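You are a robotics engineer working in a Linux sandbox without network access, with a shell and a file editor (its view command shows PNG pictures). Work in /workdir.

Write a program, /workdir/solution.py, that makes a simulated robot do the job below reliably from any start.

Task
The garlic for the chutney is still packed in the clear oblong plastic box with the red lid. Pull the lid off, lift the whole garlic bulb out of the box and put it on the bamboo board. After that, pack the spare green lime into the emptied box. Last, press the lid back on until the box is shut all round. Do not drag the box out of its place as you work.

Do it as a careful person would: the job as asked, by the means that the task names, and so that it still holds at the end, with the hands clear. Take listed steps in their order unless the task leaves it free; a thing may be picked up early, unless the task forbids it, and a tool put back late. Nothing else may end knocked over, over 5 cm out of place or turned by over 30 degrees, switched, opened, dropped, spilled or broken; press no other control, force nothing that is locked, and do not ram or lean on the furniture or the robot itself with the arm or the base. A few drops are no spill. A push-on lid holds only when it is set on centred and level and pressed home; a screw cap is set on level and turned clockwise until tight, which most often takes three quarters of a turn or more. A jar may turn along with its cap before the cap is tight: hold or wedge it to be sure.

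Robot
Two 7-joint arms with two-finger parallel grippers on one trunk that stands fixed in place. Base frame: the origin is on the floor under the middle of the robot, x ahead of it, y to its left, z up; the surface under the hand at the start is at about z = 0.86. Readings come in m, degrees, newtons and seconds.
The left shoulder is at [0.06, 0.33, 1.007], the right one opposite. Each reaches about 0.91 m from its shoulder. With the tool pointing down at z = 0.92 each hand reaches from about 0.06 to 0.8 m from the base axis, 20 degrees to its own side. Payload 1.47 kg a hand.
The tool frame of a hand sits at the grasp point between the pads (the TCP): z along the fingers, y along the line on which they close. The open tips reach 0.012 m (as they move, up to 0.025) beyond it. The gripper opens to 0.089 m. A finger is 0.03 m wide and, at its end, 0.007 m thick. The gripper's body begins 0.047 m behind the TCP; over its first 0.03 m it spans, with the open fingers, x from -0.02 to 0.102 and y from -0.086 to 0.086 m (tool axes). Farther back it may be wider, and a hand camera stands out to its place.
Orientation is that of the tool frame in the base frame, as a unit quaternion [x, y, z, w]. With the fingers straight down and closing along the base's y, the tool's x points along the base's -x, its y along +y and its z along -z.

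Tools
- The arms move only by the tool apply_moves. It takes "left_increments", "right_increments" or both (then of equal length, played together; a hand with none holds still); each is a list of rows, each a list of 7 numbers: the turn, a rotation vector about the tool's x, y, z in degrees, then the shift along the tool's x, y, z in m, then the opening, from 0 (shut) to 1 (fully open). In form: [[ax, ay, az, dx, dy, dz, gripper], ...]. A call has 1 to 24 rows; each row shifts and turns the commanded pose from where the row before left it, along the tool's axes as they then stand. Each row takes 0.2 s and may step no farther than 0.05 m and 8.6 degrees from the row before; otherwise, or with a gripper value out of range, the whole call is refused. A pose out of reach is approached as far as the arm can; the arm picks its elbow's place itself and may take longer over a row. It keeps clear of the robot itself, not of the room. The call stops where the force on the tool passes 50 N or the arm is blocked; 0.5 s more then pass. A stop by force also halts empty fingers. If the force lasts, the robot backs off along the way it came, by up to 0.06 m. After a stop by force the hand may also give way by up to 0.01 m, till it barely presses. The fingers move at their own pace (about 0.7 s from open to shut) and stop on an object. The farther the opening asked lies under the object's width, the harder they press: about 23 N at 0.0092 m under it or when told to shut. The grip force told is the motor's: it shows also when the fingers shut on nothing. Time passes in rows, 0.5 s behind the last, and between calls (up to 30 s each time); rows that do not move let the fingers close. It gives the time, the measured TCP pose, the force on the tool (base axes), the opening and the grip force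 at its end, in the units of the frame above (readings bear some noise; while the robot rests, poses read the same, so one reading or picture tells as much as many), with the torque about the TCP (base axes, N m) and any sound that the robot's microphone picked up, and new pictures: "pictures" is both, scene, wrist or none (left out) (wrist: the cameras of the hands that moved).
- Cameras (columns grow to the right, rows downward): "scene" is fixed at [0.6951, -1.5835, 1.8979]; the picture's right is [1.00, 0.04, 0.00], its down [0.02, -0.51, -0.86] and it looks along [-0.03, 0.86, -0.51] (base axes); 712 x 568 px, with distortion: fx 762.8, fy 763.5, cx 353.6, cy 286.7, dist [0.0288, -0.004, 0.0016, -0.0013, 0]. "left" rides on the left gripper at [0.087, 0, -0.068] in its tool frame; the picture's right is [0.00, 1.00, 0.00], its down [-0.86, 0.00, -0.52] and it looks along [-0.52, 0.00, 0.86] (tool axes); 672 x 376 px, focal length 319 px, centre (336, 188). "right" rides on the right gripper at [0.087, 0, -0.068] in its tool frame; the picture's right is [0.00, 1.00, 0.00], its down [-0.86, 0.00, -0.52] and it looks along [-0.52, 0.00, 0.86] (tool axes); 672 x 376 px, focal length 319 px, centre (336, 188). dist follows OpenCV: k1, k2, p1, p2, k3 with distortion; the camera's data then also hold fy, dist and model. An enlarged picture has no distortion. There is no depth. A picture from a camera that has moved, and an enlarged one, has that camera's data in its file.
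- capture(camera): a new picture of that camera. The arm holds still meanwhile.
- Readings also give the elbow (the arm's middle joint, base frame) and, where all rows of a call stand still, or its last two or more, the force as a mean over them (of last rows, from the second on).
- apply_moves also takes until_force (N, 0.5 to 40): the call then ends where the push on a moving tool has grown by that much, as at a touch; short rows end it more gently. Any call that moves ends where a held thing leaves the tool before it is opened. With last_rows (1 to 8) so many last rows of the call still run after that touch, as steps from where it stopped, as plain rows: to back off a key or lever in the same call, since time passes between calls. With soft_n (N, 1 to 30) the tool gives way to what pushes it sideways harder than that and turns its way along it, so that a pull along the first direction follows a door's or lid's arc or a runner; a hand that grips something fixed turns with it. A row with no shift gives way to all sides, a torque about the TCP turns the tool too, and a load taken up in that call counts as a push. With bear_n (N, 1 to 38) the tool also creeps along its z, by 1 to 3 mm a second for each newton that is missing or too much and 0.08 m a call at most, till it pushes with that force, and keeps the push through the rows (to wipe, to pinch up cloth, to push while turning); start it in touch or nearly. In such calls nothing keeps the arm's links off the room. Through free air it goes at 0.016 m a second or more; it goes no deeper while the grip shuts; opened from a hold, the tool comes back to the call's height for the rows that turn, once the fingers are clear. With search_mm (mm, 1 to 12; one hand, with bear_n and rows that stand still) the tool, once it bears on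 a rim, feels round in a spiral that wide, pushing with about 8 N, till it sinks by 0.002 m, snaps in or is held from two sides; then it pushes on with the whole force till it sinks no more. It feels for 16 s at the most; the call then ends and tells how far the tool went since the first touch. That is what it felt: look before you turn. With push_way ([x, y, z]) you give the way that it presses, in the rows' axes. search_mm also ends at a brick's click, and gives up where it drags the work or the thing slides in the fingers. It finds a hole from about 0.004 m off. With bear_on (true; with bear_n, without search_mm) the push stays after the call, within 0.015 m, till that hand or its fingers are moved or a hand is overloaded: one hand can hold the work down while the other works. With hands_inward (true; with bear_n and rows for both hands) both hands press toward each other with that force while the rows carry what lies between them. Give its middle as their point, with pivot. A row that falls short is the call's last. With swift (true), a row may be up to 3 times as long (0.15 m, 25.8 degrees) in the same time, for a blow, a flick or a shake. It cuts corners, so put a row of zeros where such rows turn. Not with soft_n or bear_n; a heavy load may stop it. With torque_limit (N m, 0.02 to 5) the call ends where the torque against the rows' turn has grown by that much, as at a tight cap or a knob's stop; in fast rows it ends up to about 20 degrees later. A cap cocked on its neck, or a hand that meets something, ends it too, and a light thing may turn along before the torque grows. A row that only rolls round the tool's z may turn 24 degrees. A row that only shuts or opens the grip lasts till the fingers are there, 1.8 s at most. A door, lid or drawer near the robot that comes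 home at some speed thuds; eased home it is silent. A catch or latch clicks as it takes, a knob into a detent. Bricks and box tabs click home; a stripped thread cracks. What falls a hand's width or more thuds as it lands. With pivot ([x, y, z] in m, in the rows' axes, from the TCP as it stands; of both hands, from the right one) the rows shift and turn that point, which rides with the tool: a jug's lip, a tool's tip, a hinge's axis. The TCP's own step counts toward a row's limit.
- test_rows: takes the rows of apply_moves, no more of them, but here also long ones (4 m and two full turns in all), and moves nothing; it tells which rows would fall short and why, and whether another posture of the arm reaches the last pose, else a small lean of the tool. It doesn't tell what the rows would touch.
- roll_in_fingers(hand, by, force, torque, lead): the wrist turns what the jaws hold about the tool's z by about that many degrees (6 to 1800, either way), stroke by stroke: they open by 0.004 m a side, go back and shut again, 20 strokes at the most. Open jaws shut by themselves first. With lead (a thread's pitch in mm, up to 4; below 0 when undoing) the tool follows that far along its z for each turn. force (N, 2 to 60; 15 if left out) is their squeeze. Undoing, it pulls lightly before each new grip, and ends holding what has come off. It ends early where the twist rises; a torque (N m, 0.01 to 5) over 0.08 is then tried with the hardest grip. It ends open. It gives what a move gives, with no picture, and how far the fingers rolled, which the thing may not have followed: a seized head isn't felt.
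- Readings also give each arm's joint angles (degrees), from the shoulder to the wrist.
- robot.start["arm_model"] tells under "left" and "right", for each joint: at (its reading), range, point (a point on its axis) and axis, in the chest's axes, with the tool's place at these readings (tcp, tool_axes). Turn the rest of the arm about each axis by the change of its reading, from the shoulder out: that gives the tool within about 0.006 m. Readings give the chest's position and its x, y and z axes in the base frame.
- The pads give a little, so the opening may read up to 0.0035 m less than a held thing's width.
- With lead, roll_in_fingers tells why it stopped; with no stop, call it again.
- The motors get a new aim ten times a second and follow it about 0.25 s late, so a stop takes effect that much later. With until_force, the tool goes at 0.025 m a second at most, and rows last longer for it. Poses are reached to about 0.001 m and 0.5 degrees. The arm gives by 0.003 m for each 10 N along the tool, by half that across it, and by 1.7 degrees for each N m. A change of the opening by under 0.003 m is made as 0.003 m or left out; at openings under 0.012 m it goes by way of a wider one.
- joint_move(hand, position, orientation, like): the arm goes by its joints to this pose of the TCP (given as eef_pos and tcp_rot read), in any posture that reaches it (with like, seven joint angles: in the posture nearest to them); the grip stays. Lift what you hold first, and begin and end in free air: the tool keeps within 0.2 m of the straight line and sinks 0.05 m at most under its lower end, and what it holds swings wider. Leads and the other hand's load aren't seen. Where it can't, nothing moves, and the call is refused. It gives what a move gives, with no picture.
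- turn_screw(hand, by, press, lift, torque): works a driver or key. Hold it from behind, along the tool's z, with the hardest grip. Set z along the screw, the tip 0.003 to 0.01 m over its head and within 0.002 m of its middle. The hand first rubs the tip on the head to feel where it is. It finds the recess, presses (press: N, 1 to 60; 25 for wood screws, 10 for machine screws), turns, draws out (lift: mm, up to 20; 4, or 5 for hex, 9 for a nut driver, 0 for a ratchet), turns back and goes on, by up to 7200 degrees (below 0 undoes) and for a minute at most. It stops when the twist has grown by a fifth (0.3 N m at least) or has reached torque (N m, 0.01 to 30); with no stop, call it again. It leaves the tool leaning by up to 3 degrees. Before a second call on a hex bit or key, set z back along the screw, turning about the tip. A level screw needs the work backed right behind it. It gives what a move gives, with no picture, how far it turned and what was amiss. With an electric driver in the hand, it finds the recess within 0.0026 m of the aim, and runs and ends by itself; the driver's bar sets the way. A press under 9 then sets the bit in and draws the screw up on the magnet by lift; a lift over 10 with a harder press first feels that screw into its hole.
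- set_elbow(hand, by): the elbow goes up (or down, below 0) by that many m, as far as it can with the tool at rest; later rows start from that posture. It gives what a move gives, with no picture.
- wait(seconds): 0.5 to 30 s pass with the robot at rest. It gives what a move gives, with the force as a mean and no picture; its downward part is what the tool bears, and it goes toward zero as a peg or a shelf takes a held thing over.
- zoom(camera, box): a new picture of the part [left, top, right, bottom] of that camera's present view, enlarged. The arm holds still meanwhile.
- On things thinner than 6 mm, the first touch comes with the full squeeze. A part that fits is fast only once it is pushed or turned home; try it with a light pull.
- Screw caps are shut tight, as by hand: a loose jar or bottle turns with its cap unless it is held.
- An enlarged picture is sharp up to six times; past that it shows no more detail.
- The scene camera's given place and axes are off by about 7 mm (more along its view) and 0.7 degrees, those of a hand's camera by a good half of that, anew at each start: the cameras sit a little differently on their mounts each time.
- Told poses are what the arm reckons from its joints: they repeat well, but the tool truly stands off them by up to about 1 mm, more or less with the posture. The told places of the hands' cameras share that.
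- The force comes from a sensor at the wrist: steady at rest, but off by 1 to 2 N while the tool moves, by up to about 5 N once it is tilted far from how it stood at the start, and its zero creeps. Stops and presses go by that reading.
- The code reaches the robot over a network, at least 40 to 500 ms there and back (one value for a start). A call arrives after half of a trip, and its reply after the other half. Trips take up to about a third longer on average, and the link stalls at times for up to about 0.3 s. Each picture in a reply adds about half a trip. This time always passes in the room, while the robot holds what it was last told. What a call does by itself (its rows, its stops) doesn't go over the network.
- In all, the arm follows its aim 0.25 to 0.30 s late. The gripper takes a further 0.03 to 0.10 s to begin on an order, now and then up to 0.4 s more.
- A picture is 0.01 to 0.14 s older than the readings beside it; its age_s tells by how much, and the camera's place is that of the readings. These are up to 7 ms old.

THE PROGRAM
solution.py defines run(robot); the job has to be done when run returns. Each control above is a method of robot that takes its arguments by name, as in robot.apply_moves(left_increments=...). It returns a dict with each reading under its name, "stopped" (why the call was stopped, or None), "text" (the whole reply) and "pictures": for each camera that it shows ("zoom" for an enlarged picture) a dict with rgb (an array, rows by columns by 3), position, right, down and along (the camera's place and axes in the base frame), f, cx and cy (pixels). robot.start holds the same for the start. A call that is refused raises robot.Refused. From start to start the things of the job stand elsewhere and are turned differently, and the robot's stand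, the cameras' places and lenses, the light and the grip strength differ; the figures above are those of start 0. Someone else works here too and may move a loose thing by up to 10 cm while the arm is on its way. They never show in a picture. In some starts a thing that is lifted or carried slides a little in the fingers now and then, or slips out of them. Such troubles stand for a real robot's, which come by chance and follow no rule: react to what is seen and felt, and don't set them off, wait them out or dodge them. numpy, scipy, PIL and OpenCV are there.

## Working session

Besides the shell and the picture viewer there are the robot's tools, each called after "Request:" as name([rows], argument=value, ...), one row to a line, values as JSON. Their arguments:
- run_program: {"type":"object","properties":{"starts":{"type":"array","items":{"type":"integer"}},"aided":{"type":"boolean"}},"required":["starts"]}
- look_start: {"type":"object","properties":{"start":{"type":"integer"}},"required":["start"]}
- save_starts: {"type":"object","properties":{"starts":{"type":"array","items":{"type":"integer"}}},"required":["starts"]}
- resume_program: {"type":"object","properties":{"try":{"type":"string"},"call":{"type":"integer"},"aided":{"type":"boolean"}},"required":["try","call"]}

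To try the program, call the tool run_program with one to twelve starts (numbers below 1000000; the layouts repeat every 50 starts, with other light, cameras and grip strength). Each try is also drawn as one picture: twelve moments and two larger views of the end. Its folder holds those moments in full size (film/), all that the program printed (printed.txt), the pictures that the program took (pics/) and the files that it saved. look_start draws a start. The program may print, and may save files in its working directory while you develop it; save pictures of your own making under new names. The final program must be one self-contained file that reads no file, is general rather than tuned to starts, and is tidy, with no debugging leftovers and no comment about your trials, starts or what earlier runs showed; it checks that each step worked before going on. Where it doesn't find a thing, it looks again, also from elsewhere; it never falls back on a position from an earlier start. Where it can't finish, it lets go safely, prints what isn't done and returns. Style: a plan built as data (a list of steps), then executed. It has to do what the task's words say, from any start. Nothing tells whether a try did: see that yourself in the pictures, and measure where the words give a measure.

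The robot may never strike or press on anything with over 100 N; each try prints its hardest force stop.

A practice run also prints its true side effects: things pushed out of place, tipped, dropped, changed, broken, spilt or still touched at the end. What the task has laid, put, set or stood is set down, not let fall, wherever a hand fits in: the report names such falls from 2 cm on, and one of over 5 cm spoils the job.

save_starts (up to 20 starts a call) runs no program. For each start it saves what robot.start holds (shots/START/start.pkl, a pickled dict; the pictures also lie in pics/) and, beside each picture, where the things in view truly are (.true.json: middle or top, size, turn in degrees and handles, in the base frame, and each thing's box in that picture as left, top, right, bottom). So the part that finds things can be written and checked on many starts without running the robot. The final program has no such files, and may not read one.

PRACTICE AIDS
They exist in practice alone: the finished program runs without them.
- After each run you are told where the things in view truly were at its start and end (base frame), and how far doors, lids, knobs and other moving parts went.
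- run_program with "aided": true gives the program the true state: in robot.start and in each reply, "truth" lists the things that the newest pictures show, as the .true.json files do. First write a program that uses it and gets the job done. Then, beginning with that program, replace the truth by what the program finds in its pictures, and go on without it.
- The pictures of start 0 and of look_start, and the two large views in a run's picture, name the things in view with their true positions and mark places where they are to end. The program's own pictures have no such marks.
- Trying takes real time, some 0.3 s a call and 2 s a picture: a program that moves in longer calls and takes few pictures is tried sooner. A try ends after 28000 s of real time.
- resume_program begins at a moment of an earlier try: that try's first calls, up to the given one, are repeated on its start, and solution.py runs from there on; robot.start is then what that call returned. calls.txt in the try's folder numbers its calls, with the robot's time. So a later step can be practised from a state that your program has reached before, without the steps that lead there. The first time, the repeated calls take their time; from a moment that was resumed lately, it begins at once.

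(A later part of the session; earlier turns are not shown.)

```bash
cd /workdir && ls && cat mk.sh && cat src/a_see.py
```

```text
e1.py
e2.py
e3.py
e4.py
e5.py
e6.py
e7.py
e8.py
e9.py
geo.py
kin.py
lib.py
logm.py
m.png
m0.png
m1.png
m2.png
mk.sh
mont.py
p1.py
picks.py
pics
runs
shots
show.sh
solution.py
src
src_v1
start0
t1.py
tab.py
v1.py
v10.py
v2.py
v3.py
v4.py
v5.py
v6.py
v7.py
v8.py
v9.py
vis0.py
x.npy
#!/bin/bash
cd /workdir
if [ $# -eq 0 ]; then cat src/a_see.py src/b_arm.py src/c_job.py | grep -v '# DEV$' > solution.py; else cat src/a_see.py src/b_arm.py src/c_job.py "$@" > solution.py; fi
python -c "import ast;ast.parse(open('solution.py').read())"; python -m pyflakes solution.py 2>/dev/null; wc -l solution.py
"""Open the food box, swap the garlic in it for the lime, and shut it again.

The left hand steadies the box and moves the food; the right hand handles the lid. Each hand
measures with its own camera just before it acts. Lengths are in m, angles in degrees and forces
in N; poses are 4 x 4 matrices in the base frame.
"""
import re
from collections import namedtuple

import cv2
import numpy as np
from scipy import ndimage
from scipy.spatial.transform import Rotation

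COUNTER = 0.86                  # height of the counter
BOARD_THICKNESS = 0.018
BOX_FLOOR = 0.004
LID_HALF = (0.0847, 0.0487)     # half the lid's length and width
LID_SHUT = 0.0595               # the lid's middle over the counter, on the box
LID_LYING = 0.018               # and when it lies on the counter
RIM_HALF = (0.0805, 0.0445)     # half the length and width of the box's rim
RIM_HEIGHT = 0.058
FULL_OPENING = 0.089


class Setback(Exception):
    """Something did not go as meant; the step may be tried again."""


# ---------------------------------------------------------------- geometry

def shift(x=0.0, y=0.0, z=0.0):
    pose = np.eye(4)
    pose[:3, 3] = x, y, z
    return pose


def turn(x=0.0, y=0.0, z=0.0):
    pose = np.eye(4)
    pose[:3, :3] = Rotation.from_rotvec([x, y, z], degrees=True).as_matrix()
    return pose


def lean(heading, tilt):
    """Fingers down, the camera on the side of the heading, the fingers tilted toward it."""
    return turn(z=heading) @ turn(y=-tilt) @ turn(x=180)


def hinge(point, axis, angle):
    """A turn about an axis through this point."""
    return shift(*point) @ turn(*np.multiply(axis, angle)) @ shift(*np.negative(point))


def nudge(six):
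    """The pose for a shift (three numbers) and a turn (three more)."""
    return shift(*six[:3]) @ turn(*six[3:])


def between(first, second):
    """The second pose as seen from the first."""
    return np.linalg.inv(first) @ second


def carry(pose, points):
    return np.asarray(points) @ pose[:3, :3].T + pose[:3, 3]


def place_of(pose):
    return pose[:3, 3].copy()


def turn_of(pose):
    return Rotation.from_matrix(pose[:3, :3]).as_rotvec(degrees=True)


def heading_of(pose):
    return np.degrees(np.arctan2(pose[1, 0], pose[0, 0]))


def tilt_of(pose):
    return np.degrees(np.arccos(min(1.0, abs(pose[2, 2]))))


def gap(first, second):
    """How far apart two poses are: the distance and the angle."""
    step = between(first, second)
    return np.linalg.norm(place_of(step)), np.linalg.norm(turn_of(step))


def ring(half_length, half_width, radius, height=0.0):
    """The corner points of a level rounded rectangle, counterclockwise."""
    angle = np.linspace(0, np.pi / 2, 10)
    arc = np.stack([half_length - radius * (1 - np.cos(angle)),
                    half_width - radius * (1 - np.sin(angle)), np.full(10, height)], axis=1)
    return np.concatenate([arc, arc[::-1] * [-1, 1, 1], arc * [-1, -1, 1], arc[::-1] * [1, -1, 1]])


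def outside(points, hull_of):
    """How far 2D points lie outside the convex hull of others (below 0: inside)."""
    corners = hull_of[cv2.convexHull(hull_of.astype(np.float32), returnPoints=False)[:, 0]]
    sides = np.roll(corners, -1, axis=0) - corners
    normals = sides[:, ::-1] * [1, -1] / np.linalg.norm(sides, axis=1, keepdims=True)
    return (points @ normals.T - (normals * corners).sum(axis=1)).max(axis=-1)


def best_fit(misses, spread, scales=(20, 10, 5, 2.5, 1.2, 0.7, 0.7)):
    """Robust least squares for numbers that are expected to lie within `spread` of zero."""
    spread = np.asarray(spread, float)
    unit, x = np.eye(len(spread)), np.zeros(len(spread))
    for scale in np.repeat(scales, 2):
        miss = misses(x * spread)
        slope = np.stack([misses((x + 1e-3 * e) * spread) - miss for e in unit], axis=1) / 1e-3
        weighted = slope.T * 0.3 / (1 + (miss / scale) ** 2)
        x -= np.linalg.solve(weighted @ slope + unit, weighted @ miss + x)
    return x * spread


# ---------------------------------------------------------------- seeing

class View:
    """A picture with its camera's pose; `mount` corrects the pose that was told."""

    def __init__(self, picture, mount=np.eye(4)):
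        self.rgb = cv2.GaussianBlur(np.asarray(picture["rgb"], np.float32), (0, 0), 0.8) + 1
        told = np.eye(4)
        told[:3] = np.transpose([picture[key] for key in ("right", "down", "along", "position")])
        self.pose = told @ mount
        self.focal = np.array([picture["f"], picture.get("fy", picture["f"])])
        self.centre = np.array([picture["cx"], picture["cy"]]) - 0.5

    def pixels(self, points, mount=np.eye(4)):
        seen = carry(np.linalg.inv(self.pose @ mount), points)
        return self.centre + self.focal * seen[..., :2] / np.maximum(seen[..., 2:], 0.01)

    def rays(self, pixels):
        flat = (np.asarray(pixels, float) - self.centre) / self.focal
        rays = np.column_stack([flat, np.ones(len(flat))]) @ self.pose[:3, :3].T
        return rays / np.linalg.norm(rays, axis=1, keepdims=True)

    def hits(self, rays, height):
        """Where the rays meet the level plane at this height."""
        eye = place_of(self.pose)
        return eye + rays * (height - eye[2]) / np.minimum(rays[..., 2:], -0.05)

    def colours(self, points):
        """The picture's colour at each of a 2D array of points; black where out of view."""
        pixels = self.pixels(points).astype(np.float32)
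        return cv2.remap(self.rgb, pixels, None, cv2.INTER_LINEAR, borderValue=(1, 1, 1))

    def from_above(self, frame, reach, cell):
        """The xy plane of a frame as a square map: its cells' places and colours."""
        steps = np.arange(-round(reach / cell), round(reach / cell) + 1) * cell
        x, y = np.meshgrid(steps, steps)
        places = carry(frame, np.stack([x, y, 0 * x], axis=-1))
        return places, self.colours(places)

    def grey(self):
        """The colour in which this camera shows the grey counter."""
        sample = self.rgb[::4, ::4].reshape(-1, 3)
        plain = (sample.min(axis=1) > 0.75 * sample.max(axis=1)) & (sample.max(axis=1) > 60)
        return np.median(sample[plain] if plain.any() else sample, axis=0)


def is_red(rgb):
    r, g, b = cv2.split(rgb)
    return (r - 2 * g + b > 0.18 * r + 20) & (g - b < 0.2 * (r - b))


def is_green(view):
    r, g, b = cv2.split(view.rgb / view.grey())
    return (g > 0.93 * r) & (b < 0.66 * g) & (g > 0.2)


def is_cream(view):
    r, g, b = cv2.split(view.rgb / view.grey())
    cream = (b < 0.95 * r) & (b > 0.62 * r) & (g > 0.8 * r) & (g < 1.01 * r) & (r > 0.7)
    return ndimage.binary_propagation(ndimage.binary_erosion(cream & (r > 1.15)), mask=cream)


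def is_bamboo(rgb):
    r, g, b = cv2.split(rgb)
    return (b < 0.7 * r) & (g - b > 0.38 * (r - b)) & (g - b < 0.8 * (r - b)) & (r > 60)


def is_bare(rgb, grey):
    """Where a map shows nothing but the counter: no colour, no deep shade and no edges."""
    tint = np.log(rgb / grey)
    shade = cv2.GaussianBlur(tint.mean(axis=2), (0, 0), 0.7)
    edges = cv2.morphologyEx(shade, cv2.MORPH_GRADIENT, disc(1))
    return (np.ptp(tint, axis=2) < 0.2) & (abs(shade) < 0.6) & (edges < 0.17)


def disc(radius):
    return cv2.getStructuringElement(cv2.MORPH_ELLIPSE, (2 * radius + 1, 2 * radius + 1))


def patches(mask, trim=1):
    """The outlines of a mask's patches, without specks and threads."""
    mask = cv2.morphologyEx(mask.astype(np.uint8), cv2.MORPH_OPEN, disc(trim))
    outlines = cv2.findContours(mask, cv2.RETR_EXTERNAL, cv2.CHAIN_APPROX_NONE)[0]
    return [outline[:, 0] for outline in outlines if len(outline) > 20]


def in_work_area(place):
    return 0.12 < place[0] < 0.9 and abs(place[1]) < 0.62


Ball = namedtuple("Ball", "name colour radius middle")     # middle: its height over its floor
GARLIC = Ball("garlic", is_cream, 0.026, 0.020)
LIME = Ball("lime", is_green, 0.025, 0.024)


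def spot_ball(view, ball, floor_at):
    """The middle of the round thing of this colour and size, or None."""
    best, least = None, 0.35
    for outline in patches(ball.colour(view), trim=2):
        rays = view.rays(outline)
        middle = rays.mean(axis=0)
        across = np.linalg.svd(middle[None])[2][1:]
        shape = (rays @ across.T / (rays @ middle)[:, None] * np.linalg.norm(middle) * 1000)
        hull = cv2.convexHull(shape.astype(np.float32))
        moments, circle = cv2.moments(hull), cv2.minEnclosingCircle(hull)[1]
        area = moments["m00"]
        if area < 0.55 * np.pi * circle ** 2 or area < 1:
            continue
        ray = middle / np.linalg.norm(middle) + [moments["m10"], moments["m01"]] @ across / area / 1000
        place = view.hits(ray, COUNTER + ball.middle)
        place = view.hits(ray, floor_at(place) + ball.middle)
        radius = np.sqrt(area / np.pi) / 1000 * np.linalg.norm(place - place_of(view.pose))
        hollow = 1 - cv2.contourArea(shape.astype(np.float32)) / area
        doubt = abs(np.log(radius / ball.radius)) + hollow / 2
        if doubt < least and in_work_area(place):
            best, least = place, doubt
    return best


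LID_BODY = np.concatenate([ring(*LID_HALF, 0.03, -0.0092), ring(*LID_HALF, 0.03, 0.0053),
                           ring(LID_HALF[0] - 0.0027, LID_HALF[1] - 0.0027, 0.0273, 0.0071)])
LID_TAB = np.array([[0.085, y, z] for y in (-0.026, 0.026) for z in (-0.018, 0.008)])
LidFit = namedtuple("LidFit", "pose mount")
Spotted = namedtuple("Spotted", "pose area")


def spot_lid(view, height):
    """The largest red thing that may be the lid, with its rough pose at this height, or None."""
    found = []
    for outline in patches(is_red(view.rgb)):
        flat = view.hits(view.rays(outline), height)[:, :2].astype(np.float32)
        middle, sides, angle = cv2.minAreaRect(flat)
        area = cv2.contourArea(flat)
        if area > 1.6 * LID_HALF[0] * LID_HALF[1] and max(sides) < 0.3 and in_work_area(middle):
            angle = (angle + 90 * (sides[1] > sides[0]) + 90) % 180 - 90
            found.append(Spotted(shift(*middle, height) @ turn(z=angle), area))
    return max(found, key=lambda spotted: spotted.area, default=None)


def lid_edge(view, guess):
    """Points on the edge of the red patch that lies where the lid is expected, to part of a pixel."""
    expected = view.pixels(carry(guess, LID_BODY))
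    outline = max(patches(is_red(view.rgb)), default=None,
                  key=lambda outline: np.sum(outside(outline, expected) < 30))
    if outline is None or outside(outline, expected).min() > 30:
        raise Setback("the lid is not in view")
    r, g, b = cv2.split(view.rgb)
    red, window = r - 2 * g + b, disc(3)
    most, least = cv2.dilate(red, window), cv2.erode(red, window)
    level = red - (most + least) / 2
    usable = cv2.polylines(np.zeros(r.shape, np.uint8), [outline], True, 1, 5) > 0
    usable &= (least < 0.35 * most) & (cv2.erode(r, window) > 0.4 * view.grey()[0])
    usable[:3] = usable[-3:] = usable[:, :3] = usable[:, -3:] = False
    points = []
    for axis, step in ((1, [1, 0]), (0, [0, 1])):
        beyond = np.roll(level, -1, axis)
        y, x = np.nonzero((level * beyond < 0) & usable)
        share = level[y, x] / (level - beyond)[y, x]
        points.append(np.column_stack([x, y]) + np.outer(share, step))
    points = np.concatenate(points)
    if len(points) < 100:
        raise Setback("too little of the lid is in view")
    points = points[np.argsort(np.arctan2(*(points - outline.mean(axis=0)).T))]
    return points[::len(points) // 250 + 1]


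def fit_lid(views, guess, spread, mount_spread=(0,) * 6):
    """Fits the lid's pose, and the camera's mount if asked, to its edge in all of the views."""
    def misses(x):
        body, mount = carry(guess @ nudge(x[:6]), LID_BODY), nudge(x[6:])
        return [outside(edge, view.pixels(body, mount)) for view, edge in zip(views, edges)]

    def off_the_tabs(view, edge, x):
        pose, mount = guess @ nudge(x[:6]), nudge(x[6:])
        tabs = [view.pixels(carry(pose, LID_TAB * [side, 1, 1]), mount) for side in (1, -1)]
        return edge[np.min([outside(edge, tab) for tab in tabs], axis=0) > 3]

    edges = [lid_edge(view, guess) for view in views]
    x = best_fit(lambda x: np.concatenate(misses(x)), [*spread, *mount_spread])
    edges = [off_the_tabs(view, edge, x) for view, edge in zip(views, edges)]
    x = best_fit(lambda x: np.concatenate(misses(x)), [*spread, *mount_spread])
    global DBG; DBG = [round(float(np.median(abs(miss))), 2) for miss in misses(x)]  # DEV
    if not all(len(miss) > 30 and np.median(abs(miss)) < 1.2 for miss in misses(x)):
        raise Setback("the lid's outline does not fit; it may have moved")
    return LidFit(guess @ nudge(x[:6]), nudge(x[6:]))


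def rim_points():
    """Evenly spaced points round the box's rim, and the way outward at each."""
    corners = ring(*RIM_HALF, 0.025, RIM_HEIGHT)
    corners = np.vstack([corners, corners[:1]])
    length = np.r_[0, np.cumsum(np.linalg.norm(np.diff(corners, axis=0), axis=1))]
    along = np.linspace(0, length[-1], 160, endpoint=False)
    points = np.column_stack([np.interp(along, length, column) for column in corners.T])
    outward = np.cross(np.roll(points, -1, axis=0) - np.roll(points, 1, axis=0), [0, 0, 1])
    return points, outward / np.linalg.norm(outward, axis=1, keepdims=True)


def fit_box(view, guess):
    """The open box's pose, from its rim: a pale band against the counter. None if not seen."""
    def paleness(poses, stride, inner, outer):
        """For each pose, how clearly the rim is brighter inside its edge than beyond."""
        inside, beyond = (view.colours((points + way * outward)[::stride] @ poses[:, :3, :3].swapaxes(1, 2)
                                       + poses[:, None, :3, 3])[..., 2] for way in (-inner, outer))
        return np.mean(np.tanh(np.log(inside / beyond) / 0.1) * (np.minimum(inside, beyond) > dark), 1)

    def band(poses, stride=1):
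        return paleness(poses, stride, 0.002, 0.003) + 0.5 * paleness(poses, stride, 0.002, -0.009)

    def search(around, reach, cell, angles, score):
        steps = np.arange(-round(reach / cell), round(reach / cell) + 1) * cell
        offsets = np.array([shift(x, y) for x in steps for y in steps])
        poses = np.array([around @ offsets @ turn(z=angle) for angle in angles])
        scores = np.array([score(some) for some in poses])
        return poses.reshape(-1, 4, 4)[scores.argmax()], scores.max()

    points, outward = rim_points()
    dark = 0.45 * view.grey()[2]
    for reach, angle, stride in ((0.012, 6, 1), (0.12, 42, 4)):
        box, _ = search(guess, reach, 0.003, range(-angle, angle + 1, 3), lambda poses: band(poses, stride))
        box, clearness = search(box, 0.003, 0.001, range(-2, 3), band)
        box, _ = search(box, 0.0015, 0.00025, np.linspace(-1, 1, 9), lambda poses: paleness(poses, 1, 0.001, 0.001))
        global DBG; DBG = round(float(clearness), 2), round(float(_), 2)  # DEV
        if clearness > 0.6:
            return box
    return None
```

```bash
cd /workdir && cat src/b_arm.py && cat src/dev.py
```

```text
# ---------------------------------------------------------------- moving

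CRUISE = COUNTER + 0.13         # height of an empty hand on its way
CLEAR = COUNTER + 0.074         # and of the lowest point of a load
LENS = shift(0.087, 0, -0.068) @ turn(y=-31) @ turn(z=90)      # the camera in the tool's frame
REST_POSTURE = np.array([5, 0, 0, 90, 0, 90, 5])               # left arm, elbow up
HOLD_POSTURE = np.array([55, 15, 10, 140, -105, 70, 155])      # left arm, hand nearly level

Load = namedtuple("Load", "taken_at hang")      # hang: how far it reaches under the tool


class Arm:
    """One arm, moved by poses. It keeps track of its aim and its load, and notes what it hears."""

    def __init__(self, robot, name, sounds):
        self.robot, self.name, self.sounds = robot, name, sounds
        self.side = 1 if name == "left" else -1
        self.shoulder = np.array([0.06, 0.33 * self.side, 1.007])
        self.reply = robot.start
        self.aim = self.pose()
        self.grip = 1.0
        self.mount = np.eye(4)
        self.load = None

    def pose(self):
        pose = shift(*self.reply[f"{self.name}_eef_pos"])
        pose[:3, :3] = Rotation.from_quat(self.reply[f"{self.name}_tcp_rot"]).as_matrix()
        return pose

    def width(self):
        return self.reply[f"{self.name}_width"]

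    def reaches(self, pose):
        """Whether the wrist joint comes within the arm's length of the shoulder."""
        x, y, z = carry(np.linalg.inv(pose @ shift(z=-0.247)), self.shoulder)
        return np.hypot(np.hypot(x, y) - 0.076, z) < 0.635

    def call(self, control, **arguments):
        try:
            self.reply = control(**arguments)
        except self.robot.Refused as refusal:
            raise Setback(f"the {self.name} arm refused: {refusal}") from None
        for line in self.reply["text"].splitlines():
            self.sounds += re.findall("snap|pop", line) if line.startswith("heard") else []

    def rows(self, poses, pace):
        rows, last = [], self.aim
        for pose in poses:
            distance, angle = gap(last, pose)
            count = int(np.ceil(max(distance / pace, angle / 8) - 1e-3))
            step = between(last, pose)
            spin, slide = turn_of(step) / max(count, 1), place_of(step) / max(count, 1)
            for _ in range(count):
                rows.append([*spin.tolist(), *slide.tolist(), self.grip])
                slide = slide @ turn(*spin)[:3, :3]
            last = pose if count else last
        return rows

    def move(self, *poses, grip=None, pace=0.04, rest=0, touch=None):
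        """Goes straight through the poses. With `touch`, tells whether that force ended it."""
        self.grip = self.grip if grip is None else float(grip)
        rows = self.rows(poses, pace) + [[0.0] * 6 + [self.grip]] * rest
        options = {"until_force": touch} if touch else {}
        for first in range(0, len(rows), 24):
            self.call(self.robot.apply_moves,
                      **{f"{self.name}_increments": rows[first:first + 24]}, **options)
            stopped, short = self.reply["stopped"], "out of reach" in self.reply["text"]
            if stopped or short:
                self.aim = self.pose()
            if stopped and "left the tool" in stopped:
                self.load = None
                raise Setback(f"the load slipped out of the {self.name} hand")
            if stopped and touch and "force" in stopped:
                return True
            if stopped or (short and gap(self.aim, poses[-1])[0] > 0.01):
                raise Setback(f"the {self.name} hand did not get there: {stopped or 'out of reach'}")
        self.aim = poses[-1] if poses and rows and not short else self.aim
        return False

    def feel(self, pose, force=2.5, pace=0.003):
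        """Goes slowly toward the pose and tells whether something was touched on the way."""
        return self.move(pose, pace=pace, touch=force)

    def raised(self, pose):
        """The pose, brought up to the height at which hand and load clear what is on the counter."""
        return shift(z=max(0, (CLEAR + self.load.hang if self.load else CRUISE) - pose[2, 3])) @ pose

    def travel(self, pose, grip=None, rest=0):
        """Goes up to a clear height, across, and down to the pose."""
        way = [self.raised(self.aim), self.raised(pose)]
        if abs(heading_of(self.aim) - heading_of(pose)) > 150:
            way.insert(1, shift(*(place_of(way[0]) + place_of(way[1])) / 2) @ lean(0, 15))
        self.move(*way, pose, grip=grip, pace=0.025 if self.load else 0.04, rest=rest)

    def swing(self, pose, posture):
        """Goes by the joints, to arrive in the posture nearest to the one given."""
        self.call(self.robot.joint_move, hand=self.name, position=place_of(pose).tolist(),
                  orientation=Rotation.from_matrix(pose[:3, :3]).as_quat().tolist(),
                  like=[float(angle) for angle in posture])
        self.aim = self.pose()
        if gap(self.aim, pose)[0] > 0.01:
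            raise Setback(f"the {self.name} arm did not get there")

    def park(self):
        """Goes to rest high up on its own side."""
        home = shift(0.42, 0.29 * self.side, COUNTER + 0.27) @ lean(0, 10)
        if gap(self.aim, home)[0] > 0.02:
            self.move(shift(z=max(0, CRUISE + 0.05 - self.aim[2, 3])) @ self.aim)
            self.swing(home, REST_POSTURE * [self.side, 1, self.side, 1, self.side, 1, self.side])

    def view(self):
        return View(self.robot.capture(camera=self.name)["pictures"][self.name], self.mount)

    def look_at(self, place, heading=0, distance=0.28, tilt=None):
        """A view of the place with the fingers open, leaning as far as the reach calls for."""
        if tilt is None:
            tilt = np.clip((place[0] - 0.3) * 100, 0, 45) if abs(heading) < 45 else 5
        for more in (0, 10, 20, 30):
            pose = lean(heading, tilt + more)
            pose = shift(*(place - carry(pose @ LENS, [0, -0.12 * distance, distance]))) @ pose
            if self.reaches(pose):
                self.travel(pose, grip=1, rest=2)
                return self.view()
        raise Setback(f"the {self.name} hand can't look there")

    def grasp(self, narrowest, widest):
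        """Shuts the fingers and makes sure that something of the right width is between them."""
        self.move(grip=0, rest=3)
        if not narrowest < self.width() < widest:
            raise Setback(f"the {self.name} hand shut to {self.width():.3f} m")

    def release(self, back=0.1):
        """Opens the fingers a little, and draws them back."""
        self.load = None
        self.move(grip=min(1, (1.25 * self.width() + 0.007) / FULL_OPENING), rest=3)
        self.move(self.aim @ shift(z=-back), pace=0.02, rest=2)

    def set_down(self, pose, early=0.02):
        """Lowers the load till it rests, which it should with the hand at this pose, and lets go."""
        self.travel(self.raised(shift(z=0.015) @ pose))
        if not self.feel(shift(z=-0.02) @ pose, pace=0.004) or self.aim[2, 3] > pose[2, 3] + early:
            raise Setback("the load did not come to rest at the height expected")
        self.release()

    def let_go(self):
        """Puts any load back where it came from, and takes the hand out of the way."""
        if self.load:
            self.set_down(self.load.taken_at, early=0.04)
        elif self.aim[2, 3] < CRUISE - 0.005:
            self.move(self.aim @ shift(z=-0.006 * (self.width() < 0.005)))
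            self.release(back=0.06)
        self.park()


# ---------------------------------------------------------------- dev harness
import pickle, sys, traceback
np.set_printoptions(precision=4, suppress=True, linewidth=200)
LOG = []
class Spy:
    def __init__(s, r):
        s.last = r.start; s.r = r; s.start = r.start; s.Refused = r.Refused; s.n = 0; s.truth = {}; s.elbow = 0; s.note(r.start, 'start')
    def note(s, l, tag):
        for t in l.get('truth', []):
            if 'centre' in t and t['name'] in ('lid', 'food box', 'lime', 'garlic bulb', 'bamboo board'):
                o = s.truth.get(t['name'])
                if o and np.linalg.norm(np.array(o['centre']) - t['centre']) > 0.0012:
                    print('      TRUE', t['name'], o['centre'], '->', t['centre'], t.get('yaw'), t.get('tilt'))
                    if np.linalg.norm(np.array(o['centre']) - t['centre']) > 0.02 and abs(o['centre'][2] - t['centre'][2]) < 0.003 and t['centre'][2] < (0.93 if t['name'] == 'lid' else 0.91): print('MOVED', s.n, tag, t['name'], o['centre'], t['centre'])
                s.truth[t['name']] = t
        for k, p in l.get('pictures', {}).items():
            LOG.append(dict(tag=tag, n=s.n, cam=k, pic={**p, 'rgb': cv2.imencode('.png', p['rgb'])[1]}, truth=dict(s.truth),
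                            read={a: b for a, b in l.items() if a.startswith(('left', 'right'))}))
    def __getattr__(s, name):
        f = getattr(s.r, name)
        def g(**kw):
            st = [x.name for x in traceback.extract_stack() if x.name not in ('g', 'call', 'run', 'carry_out', '<module>', 'RUN', 'main', '<lambda>', 'w', '_run_code', '_run_module_as_main', 'move')]
            tag = '/'.join(st[-4:])
            try: l = f(**kw)
            except s.Refused as e:
                print('   REFUSED', tag, e); raise
            s.n += 1
            l = {**{k: v for k, v in s.last.items() if k.startswith(('left', 'right', 'time'))}, **l}; s.last = l
            h = kw.get('hand') or kw.get('camera') or ('left' if 'left_increments' in kw else 'right')
            if h == 'scene': h = 'right'
            R = Rotation.from_quat(l[h + '_tcp_rot']).as_matrix()
            ex = [x[:150] for x in l.get('text','').split('\n') if not x.startswith(('left_', 'right_', 'time', 'chest', 'left joints', 'right joints', 'stopped in', 'stops so', 'truth', 'picture'))]
            if name != 'capture':
                print(f"   {s.n:3d} t={l['time']} {tag} {h[0]} p={l[h+'_eef_pos']} hd={np.degrees(np.arctan2(R[1,0],R[0,0])):.1f} tl={np.degrees(np.arccos(-R[2,2])):.1f} F={l[h+'_ft_force']} w={l[h+'_width']} ey={l[h+'_elbow'][1]:.2f}",
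                      'STOP ' + str(l['stopped'])[:90] if l['stopped'] else '', ex or '')
            elif ex != ['taken']: print(f'   {s.n:3d} picture {tag}', ex or '')
            s.elbow = max(s.elbow, l['left_elbow'][1])
            s.note(l, tag)
            return l
        return g
def desc(T): return None if T is None else f'{place_of(T)} {turn_of(T).round(2)}'
_fl, _fb, _sb = fit_lid, fit_box, spot_ball
def fit_lid(*a, **k):
    try: r = _fl(*a, **k)
    except Setback as e: print('      fit_lid fails', e, globals().get('DBG') if isinstance(globals().get('DBG'), list) else ''); raise
    print('      lid', desc(r.pose), DBG); LOG[-1]['fit'] = r.pose; return r
def fit_box(*a, **k):
    r = _fb(*a, **k); print('      box', desc(r), DBG); LOG[-1]['box'] = r; return r
def spot_ball(v, b, f):
    r = _sb(v, b, f); print('      ball', b.name, r); return r
_view = Arm.view
def view(self):
    v = _view(self); LOG[-1]['mount'] = self.mount; return v
Arm.view = view
RUN = run
_print = print
VERB = open('verbose.txt', 'w')
def print(*a, **k):
    s = ' '.join(map(str, a))
    if s.startswith(('Not yet', 'NOT', 'While', 'Looking', 'RESULT', 'MOVED')): _print(s[:150])
    _print(s, file=VERB, flush=True)
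def run(robot):
    spy = Spy(robot)
    try: RUN(spy)
    finally:
        print('max elbow y', spy.elbow)
        pickle.dump(LOG, open('log.pkl', 'wb'))
```

```bash
cd /workdir && cat src/c_job.py
```

```text
# ---------------------------------------------------------------- the job

SEAT = shift(z=LID_SHUT)        # the shut lid in the box's frame, which lies on the counter
LID_OUTLINE = ring(*LID_HALF, 0.03)
PINCH = (0.0425, 0.0285)        # the tool beside and over the lid's middle, pinching its raised rim
LID_PLAY = 0.0005               # between the lid and the box's rim, on each side
LOOKOUTS = ((0, 0), (-0.03, 0.27), (0.2, 0.03), (0, -0.22), (0.17, 0.27), (0.2, -0.22), (-0.12, 0.1))


def hand_points(opening):
    """Corner points of the hand in the tool's frame, with the fingers this far apart."""
    finger = np.array([[x, opening / 2 + y, z + 0.18 * (0.08 - opening)] for x in (-0.016, 0.016)
                       for y, z in ((0, 0.016), (0.01, 0.016), (0.002, -0.01), (0.022, -0.01),
                                    (0.035, -0.03))])
    body = [[x, y, -0.047] for x in (-0.02, 0.102) for y in (0, 0.086)] + [[-0.057, 0.03, -0.089]]
    half = np.vstack([finger, body])
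    return np.vstack([half, half * [1, -1, 1]])


class Job:
    """The steps of the job, their checks, and what has been seen so far."""

    def __init__(self, robot):
        self.robot = robot
        self.sounds = ["snap"]          # the lid snaps on and pops off; it is on at first
        self.left, self.right = Arm(robot, "left", self.sounds), Arm(robot, "right", self.sounds)
        self.box = self.lid = None      # poses
        self.board = None               # outline
        self.seen = {}                  # the last known place of each thing
        self.holding_box = False
        self.bumps = 0                  # grasps that met something; the next one comes another way

    # -- finding things

    def arm_for(self, place):
        """The arm for work at this place, with the other one out of its way."""
        arm = self.left if place[1] > self.seen["box"][1] - 0.12 else self.right
        return self.alone(arm)

    def alone(self, arm):
        (self.right if arm is self.left else self.left).park()
        return arm

    def search(self, name, spot):
        """Looks for a thing, first where it was last seen and then from one lookout after another."""
        last = self.seen.get(name, self.seen["box"])
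        lookouts = [self.seen["box"] * [1, 1, 0] + [x, y, COUNTER] for x, y in LOOKOUTS]
        for place in sorted(lookouts, key=lambda place: np.linalg.norm(place - last)):
            try:
                found = spot(self.arm_for(place).look_at(place, distance=0.34))
            except Setback as setback:
                print(f"Looking for the {name}: {setback}")
                continue
            if found is not None:
                return found
        raise Setback(f"the {name} was not found")

    def floor_at(self, place):
        if self.box is not None and self.inside_box(place):
            return COUNTER + BOX_FLOOR
        if self.board is not None and outside(place[:2], self.board) < 0:
            return COUNTER + BOARD_THICKNESS
        if self.lid is not None and self.lid[2, 3] < COUNTER + 0.025:
            if outside(place[:2], carry(self.lid, LID_OUTLINE)[:, :2]) < 0:
                return self.lid[2, 3] + 0.004
        return COUNTER

    def inside_box(self, place):
        return outside(place[:2], carry(self.box, LID_OUTLINE)[:, :2]) < -0.01

    def spot(self, view, ball):
        place = spot_ball(view, ball, self.floor_at)
        if place is not None:
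            self.seen[ball.name] = place
        return place

    def find_ball(self, ball):
        return self.search(ball.name, lambda view: self.spot(view, ball))

    def sight_lid(self, arm):
        """A view of the whole lid from this arm, and the lid's rough pose."""
        for attempt in range(3):
            place = self.seen["lid"]
            view = self.alone(arm).look_at(place, distance=0.25)
            spotted = spot_lid(view, place[2])
            if spotted is None:
                spotted = self.search("lid", lambda view: spot_lid(view, place[2]))
            self.seen["lid"] = place_of(spotted.pose)
            if np.linalg.norm(self.seen["lid"] - place) < 0.025:
                return view, spotted.pose
        raise Setback("the lid does not stay in view")

    def locate_lid(self):
        """Finds how the lid lies, from two sides. Gives the arm that looked, which is to handle it."""
        arm = self.left if self.seen["lid"][1] > self.seen["box"][1] + 0.05 else self.right
        view, guess = self.sight_lid(arm)
        views = [view, arm.look_at(place_of(guess), heading=-70 * arm.side, distance=0.22)]
        lid = fit_lid(views, guess, [0.02, 0.02, 0.03, 15, 15, 10]).pose
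        if tilt_of(lid) < 2.6:
            lid = fit_lid(views, shift(z=lid[2, 3] - guess[2, 3]) @ guess, [0.02, 0.02, 0.01, 0, 0, 10]).pose
        self.note_lid(lid)
        return arm

    def note_lid(self, pose):
        self.lid, self.seen["lid"] = pose, place_of(pose)

    def note_box(self, pose):
        """Takes note of the box's pose, and tells whether that is far from what it was."""
        moved = self.box is not None and gap(pose, self.box)[0] > 0.008
        self.box, self.seen["box"] = pose, place_of(pose)
        return moved

    def find_box(self):
        return self.search("box", lambda view: fit_box(view, self.box))

    def locate_box(self, view):
        """Finds the open box in this view, or else wherever it is."""
        box = fit_box(view, self.box)
        self.note_box(self.find_box() if box is None else box)

    def aim_at_box(self, arm, viewpoint):
        """With a load in hand, measures the open box from a pose in its frame; follows it if need be."""
        for attempt in range(3):
            arm.travel(self.box @ viewpoint, rest=2)
            box = fit_box(arm.view(), self.box)
            if box is None:
                arm.let_go()
                self.note_box(self.find_box())
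                break
            if not self.note_box(box):
                return
        raise Setback("the box was not where it had been")

    def board_spot(self, view):
        """The nearest spot on the board that is well away from its edge and from what is on it."""
        top = shift(*self.seen["board"][:2], COUNTER + BOARD_THICKNESS)
        places, colours = view.from_above(top, 0.45, 0.005)
        bamboo = is_bamboo(colours)
        outline = max(patches(bamboo), key=cv2.contourArea, default=None)
        if outline is None or cv2.contourArea(outline) * 0.005 ** 2 < 0.02:
            return None
        self.board = places[outline[:, 1], outline[:, 0], :2]
        inward = -outside(places[..., :2], self.board)
        clutter = ndimage.binary_opening(~bamboo & (inward > 0.01))
        room = ndimage.distance_transform_edt(~clutter) * 0.005 if clutter.any() else inward * 0 + 1
        for needed in (0.11, 0.09, 0.07):
            spots = places[(inward > 0.055) & (room > needed)]
            if len(spots):
                return spots[np.linalg.norm(spots - self.left.shoulder, axis=1).argmin()]
        return None

    def free_spot(self, arm, wish, half_length, half_width):
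        """The pose nearest to the wish at which a rectangle of this size lies on bare counter."""
        view = self.alone(arm).look_at(place_of(wish), distance=0.34)
        places, colours = view.from_above(wish, 0.25, 0.005)
        bare = is_bare(colours, view.grey())
        bare &= outside(places[..., :2], carry(self.box, LID_OUTLINE)[:, :2]) > 0.03
        size = (2 * round(half_width / 0.005) + 1, 2 * round(half_length / 0.005) + 1)
        spots = places[ndimage.minimum_filter(bare, size, mode="constant")]
        global DBG; DBG = colours, bare  # DEV
        if not len(spots):
            raise Setback("no free spot on the counter was found")
        spot = spots[np.linalg.norm(spots - place_of(wish), axis=1).argmin()]
        return shift(*(spot - place_of(wish))) @ wish

    def survey(self):
        """Finds the box by its lid, and from views all round it how each camera really sits."""
        views = [View(picture) for picture in self.robot.start["pictures"].values()]
        if "lid" not in self.seen:
            spotted = [spot for view in views if (spot := spot_lid(view, COUNTER + LID_SHUT))]
            whole = 3.7 * LID_HALF[0] * LID_HALF[1]
            best = min(spotted, key=lambda spot: abs(spot.area - whole), default=None)
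            self.seen["lid"] = place_of(best.pose) if best else np.array([0.5, 0, COUNTER + LID_SHUT])
            self.seen["box"] = self.seen["lid"]
            for view in views:
                self.spot(view, LIME)
        self.left.park()
        self.right.park()
        for arm in (self.right, self.left):
            arm.mount = np.eye(4)
            view, guess = self.sight_lid(arm)
            views = [view] + [arm.look_at(place_of(guess), heading, 0.2) for heading in (80, -80)]
            lid, arm.mount = fit_lid(views, guess, [0.02, 0.02, 0, 0, 0, 5], [0.004] * 3 + [0.4] * 3)
            self.note_lid(lid)
            self.note_box(lid @ np.linalg.inv(SEAT))

    def cameras_agree(self):
        """Whether the corrections of both cameras are no greater than a mount can call for."""
        return all(np.linalg.norm(place_of(arm.mount)) < 0.02 for arm in (self.left, self.right))

    # -- the garlic and the lime

    def grasps(self, arm, ball, place):
        """Tool poses that take the ball at this place, the most promising first."""
        if self.inside_box(place):
            x, y, _ = carry(np.linalg.inv(self.box), place)
            return [self.box @ shift(np.clip(x, -limit, limit), np.clip(y, -0.012, 0.012), 0.029)
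                    @ lean(90, 0) for limit in (0.022, 0.012, 0.03)]
        middle = shift(*place[:2], self.floor_at(place) + 0.024)
        if abs(place[1] - self.box[1, 3]) > 0.28:
            # Far to the side a wall may be near: reach out, with the hand's bulk toward the box.
            ways = [(90, 40), (75, 45), (105, 45)]
        else:
            ways = [(heading, tilt) for tilt in (0, 20, 35) for heading in (90, 60, 30, 0, -30, -60)]
        poses = [middle @ lean(heading * arm.side, tilt) @ shift(aside, 0, -0.005 - tilt / 2e4)
                 for aside in (0, 0.007, -0.007) for heading, tilt in ways]
        poses = [pose for pose in poses if arm.reaches(pose) and arm.reaches(pose @ shift(z=-0.1))]
        if not poses:
            raise Setback(f"the {ball.name} is out of reach")
        lid = carry(self.lid, LID_OUTLINE)
        return sorted(poses, key=lambda pose: -min(self.clearance(pose, 0.08, lid), 0.008))

    def clearance(self, pose, opening, *rims):
        """How far the hand, coming to the pose, stays from the box, the board and other things' rims."""
        points = np.concatenate([carry(pose @ shift(z=-back), hand_points(opening))
                                 for back in (0, 0.015, 0.03)])
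        blocks = [(rim[:, :2], rim[:, 2].max() + 0.009) for rim in rims]
        blocks.append((carry(self.box, ring(*RIM_HALF, 0.025))[:, :2], COUNTER + RIM_HEIGHT))
        if self.board is not None:
            blocks.append((self.board, COUNTER + BOARD_THICKNESS))
        return min(np.maximum(outside(points[:, :2], outline), 2 * (points[:, 2] - top)).min()
                   for outline, top in blocks)

    def take(self, ball, place):
        """Picks the ball up, following it if it is no longer where it was seen. Gives the arm."""
        for attempt in range(4):
            arm = self.arm_for(place)
            choices = self.grasps(arm, ball, place)
            grasp = choices[self.bumps % len(choices)]
            arm.travel(grasp @ shift(z=-0.1), grip=0.9, rest=2)
            view, before = arm.view(), place
            if self.inside_box(place):
                self.locate_box(view)
            place = self.spot(view, ball)
            if place is None:
                place = self.find_ball(ball)
            elif np.linalg.norm(place - before) < 0.012:
                break
        else:
            raise Setback(f"the {ball.name} does not stay in one place")
        choices = self.grasps(arm, ball, place)
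        grasp = min(choices[self.bumps % len(choices):], key=lambda pose: gap(pose, grasp)[1] // 5)
        arm.move(grasp @ shift(z=-0.065))
        if arm.feel(grasp, force=3.5, pace=0.005) and gap(arm.aim, grasp)[0] > 0.008:
            self.bumps += 1
            raise Setback(f"the fingers met something on their way to the {ball.name}")
        arm.grasp(0.035, 0.068)
        arm.load, self.bumps = Load(arm.aim, 0.036), 0
        rise = arm.raised(arm.aim)[2, 3] - arm.aim[2, 3]
        arm.move(arm.aim @ shift(z=rise / arm.aim[2, 2]), pace=0.015)
        return arm

    def lay(self, arm, ball, spot):
        """Sets the ball down on this spot, leaning the hand outward no more than the reach needs."""
        outward = np.degrees(np.arctan2(*(spot - arm.shoulder)[1::-1]))
        for tilt in range(0, 50, 5):
            pose = shift(*spot) @ shift(z=0.028) @ lean(outward, tilt)
            if arm.reaches(arm.raised(pose)) and arm.reaches(pose @ shift(z=-0.1)):
                arm.set_down(pose)
                self.seen[ball.name] = place_of(pose)
                return
        raise Setback(f"the spot for the {ball.name} is out of reach")

    def unpack_garlic(self):
        self.seen.setdefault("board", carry(self.box, [0.2, 0, 0]))
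        spot = self.seen["board"] = self.search("board", self.board_spot)
        self.lay(self.take(GARLIC, self.find_ball(GARLIC)), GARLIC, spot)

    def garlic_is_on_board(self):
        def on_board(view):
            self.board_spot(view)
            return self.spot(view, GARLIC)
        return outside(self.search("garlic", on_board)[:2], self.board) < -0.025

    def pack_lime(self):
        arm = self.take(LIME, self.find_ball(LIME))
        self.aim_at_box(arm, shift(y=-0.01, z=0.125) @ lean(90, 0))
        arm.set_down(self.box @ shift(z=BOX_FLOOR + 0.028) @ lean(90, 0))
        self.seen["lime"] = place_of(self.box)

    def lime_is_in_box(self):
        def in_box(view):
            self.locate_box(view)
            return self.spot(view, LIME)
        return self.inside_box(self.search("lime", in_box))

    # -- the lid

    def clear_way(self):
        """Moves the lime aside if it lies where the hand has to go to hold the box."""
        place = self.find_ball(LIME)
        x, y, _ = carry(np.linalg.inv(self.box), place)
        if -0.35 < x < 0.03 and abs(y) < 0.125:
            spot = self.free_spot(self.left, self.box @ shift(-0.04, 0.21), 0.06, 0.05)
            self.lay(self.take(LIME, place), LIME, place_of(spot))

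    def hold_box(self):
        """Takes the near end of the box in the left hand, below the lid."""
        arm, self.holding_box = self.alone(self.left), True
        arm.swing(self.box @ shift(-0.14, 0, 0.14) @ lean(0, 68), HOLD_POSTURE)
        arm.move(self.box @ shift(-0.14, 0, 0.1) @ lean(0, 68), grip=1, rest=2)
        lid = fit_lid([arm.view()], self.box @ SEAT, [0.01, 0.01, 0, 0, 0, 5]).pose
        if self.note_box(lid @ np.linalg.inv(SEAT)):
            raise Setback("the box has moved")
        way = [self.box @ shift(x, 0, z) @ lean(0, 68) for x, z in ((-0.115, 0.028), (-0.058, 0.0255))]
        if arm.move(*way, pace=0.005, touch=4):
            raise Setback("the left hand met something on its way to the box")
        arm.grasp(0.07, 0.085)

    def release_box(self):
        if self.holding_box:
            arm = self.left
            arm.move(grip=1, rest=3)
            x, _, z = place_of(between(self.box, arm.aim))
            back = shift(*self.box[:3, 0] * min(0, -0.125 - x)) @ arm.aim
            arm.move(back, shift(z=max(0, 0.16 - z)) @ back, pace=0.02)
            self.holding_box = False
            arm.park()

    def pinches(self, arm, along=0.0):
        """Tool poses on the lid that pinch its rim: on the side away from the arm, and on the near side."""
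        return [shift(along, side * PINCH[0], PINCH[1]) @ lean(0, 0) for side in (-arm.side, arm.side)]

    def room_for(self, arm, pinch):
        pose = self.lid @ pinch
        over_counter = carry(pose, hand_points(0.036))[:, 2].min() - COUNTER
        return min(self.clearance(pose, 0.036), over_counter) if arm.reaches(pose @ shift(z=-0.03)) else -1

    def take_lid(self, arm, pinch):
        """Pinches the lid and lifts it. Gives the lid's pose in the tool's frame."""
        arm.travel(self.lid @ pinch @ shift(z=-0.03), grip=0.4, rest=2)
        lid = fit_lid([arm.view()], self.lid, [0.01, 0.01, 0.0005, 0.2, 0.2, 5]).pose
        if gap(lid, self.lid)[0] > 0.008:
            raise Setback("the lid has moved")
        heard = len(self.sounds)
        arm.move(lid @ pinch @ shift(z=-0.008), pace=0.02)
        if not arm.feel(lid @ pinch @ shift(z=0.008), force=2, pace=0.002):
            raise Setback("the lid was not felt")
        arm.move(arm.aim @ shift(z=-0.0008))
        arm.grasp(0.008, 0.017)
        if "snap" in self.sounds[heard:] and not self.holding_box:
            raise Setback("the lid has snapped onto the box")
        arm.load, held = Load(arm.aim, 0.048), between(arm.pose(), lid)
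        arm.move(shift(z=0.024) @ arm.aim, pace=0.002)
        return self.lid_in_hand(arm, held)

    def lid_in_hand(self, arm, held):
        """Where the lid sits in the tool's frame now."""
        tool = arm.pose()
        lid = fit_lid([arm.view()], tool @ held, [0.004, 0.002, 0.001, 2, 3, 1]).pose
        if gap(lid, tool @ held)[0] > 0.012:
            raise Setback("the lid did not come along")
        return between(tool, lid)

    def lid_spot(self, arm):
        spot = self.free_spot(arm, self.box @ shift(-0.025, 0.155 * arm.side), 0.1, 0.062)
        return spot @ shift(z=LID_LYING)

    def lay_lid(self, arm, spot, held):
        self.note_lid(spot)
        arm.set_down(spot @ np.linalg.inv(held))

    def move_lid_aside(self, arm):
        """Takes a loose lid by the side where there is more room, and lays it beside the box."""
        spot = self.lid_spot(arm)
        pinch = max(self.pinches(arm), key=lambda pinch: self.room_for(arm, pinch))
        self.lay_lid(arm, spot, self.take_lid(arm, pinch))

    def is_seated(self, lid):
        return abs(lid[2, 3] - COUNTER - LID_SHUT) < 0.0033 and tilt_of(lid) < 2.6

    def lies_aside(self, lid):
        apart = outside(carry(lid, LID_OUTLINE)[:, :2], carry(self.box, LID_OUTLINE)[:, :2]).min()
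        return lid[2, 3] < COUNTER + LID_LYING + 0.006 and tilt_of(lid) < 8 and apart > 0.003

    def open_box(self):
        arm = self.locate_lid()
        if self.is_seated(self.lid):
            self.note_box(shift(*self.lid[:2, 3], COUNTER) @ turn(z=heading_of(self.lid)))
            spot = self.lid_spot(self.right)
            self.clear_way()
            self.hold_box()
            self.lay_lid(self.right, spot, self.take_lid(self.right, self.pinches(self.right, -0.035)[1]))
            self.release_box()
        elif not self.lies_aside(self.lid):
            self.move_lid_aside(arm)

    def lid_is_aside(self):
        self.locate_lid()
        return self.lies_aside(self.lid)

    def set_lid_on(self):
        arm = self.locate_lid()
        if self.is_seated(self.lid):
            return
        if self.room_for(arm, self.pinches(arm)[0]) < 0.004:
            self.move_lid_aside(arm)
            arm = self.locate_lid()
        held = self.take_lid(arm, self.pinches(arm)[0])
        for attempt in range(3):
            self.aim_at_box(arm, shift(0, 0.085 * arm.side, 0.125) @ lean(0, 0))
            self.note_lid(self.box @ SEAT)
            arm.travel(self.lid @ shift(z=0.033) @ np.linalg.inv(held), rest=2)
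            held = self.lid_in_hand(arm, held)
            if self.work_lid_on(arm, held):
                return arm.release()
        raise Setback("the lid caught on the rim")

    def work_lid_on(self, arm, held):
        """Gets first the lid's end tabs and then its skirt over the rim. Tells whether nothing caught.

        Each time one side is dipped outside the rim and drawn snug against it, which takes the light
        box along by a hair; the other side then clears the rim as the lid comes level.
        """
        def tool(aside, height, slant):
            dipped = hinge(edge, np.cross([0, 0, 1], outward), slant)
            return self.lid @ shift(*aside * outward) @ shift(z=height) @ dipped @ np.linalg.inv(held)

        for outward, edge, above, height, slant in (
                (np.array([-1, 0, 0]), [-0.082, 0, -0.014], 0.026, 0.0145, 3.2),
                (np.array([0, -arm.side, 0]), [0, -0.046 * arm.side, -0.005], 0.0135, 0.0055, 5.5)):
            arm.move(tool(0.003, above, slant), pace=0.004)
            if arm.feel(tool(0.003, height, slant), force=3, pace=0.0015):
                return False
            arm.move(tool(-0.002, height, slant), pace=0.001)
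            arm.move(*[tool(-0.002, height, slant * share) for share in (0.75, 0.5, 0.25, 0)], rest=1)
            self.note_lid(self.lid @ shift(*(LID_PLAY - 0.002) * outward))
        return True

    def lid_is_seated(self):
        self.locate_lid()
        return self.is_seated(self.lid)

    def press_lid(self):
        """Presses on the middle of the lid with the shut fingers, in one firm stroke."""
        arm = self.alone(self.right)
        touch = shift(*self.lid[:2, 3], COUNTER + LID_SHUT + PINCH[1]) @ lean(heading_of(self.lid), 0)
        arm.travel(shift(z=0.012) @ touch, grip=0, rest=3)
        arm.move(shift(z=0.004) @ touch)
        arm.move(shift(z=-0.021) @ touch, pace=0.02, rest=3)
        arm.move(shift(z=0.05) @ touch, pace=0.02)

    def box_is_shut(self):
        return self.lid_is_seated() and self.sounds[-1] == "snap"

    def withdraw(self):
        """Lets go of everything, safely, and takes both hands out of the way."""
        for action in (self.right.let_go, self.release_box, self.left.let_go):
            for attempt in range(3):
                try:
                    action()
                    break
                except Setback as setback:
                    print(f"While letting go: {setback}")


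# ---------------------------------------------------------------- the plan

Step = namedtuple("Step", "words action check back")       # back: steps to go back on a failure
PLAN = [
    Step("find the box", Job.survey, Job.cameras_agree, 0),
    Step("pull the lid off", Job.open_box, Job.lid_is_aside, 0),
    Step("put the garlic on the board", Job.unpack_garlic, Job.garlic_is_on_board, 0),
    Step("pack the lime into the box", Job.pack_lime, Job.lime_is_in_box, 0),
    Step("set the lid on the box", Job.set_lid_on, Job.lid_is_seated, 0),
    Step("press the lid home", Job.press_lid, Job.box_is_shut, 1),
]
TRIES = 10


def carry_out(job, step):
    """Does one step and tells whether its check then holds."""
    try:
        step.action(job)
        if step.check(job):
            print(f"Done: {step.words}")
            return True
        print(f"Not yet done: {step.words} (the check does not hold)")
    except Setback as setback:
        print(f"Not yet done: {step.words} ({setback})")
        job.withdraw()
    return False


def run(robot):
    job, index, failures = Job(robot), 0, [0] * len(PLAN)
    while index < len(PLAN) and max(failures) < TRIES:
        if carry_out(job, PLAN[index]):
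            index += 1
        else:
            failures[index] += 1
            index -= PLAN[index].back
    job.withdraw()
    for step in PLAN[index:]:
        print(f"NOT DONE: {step.words}")
```

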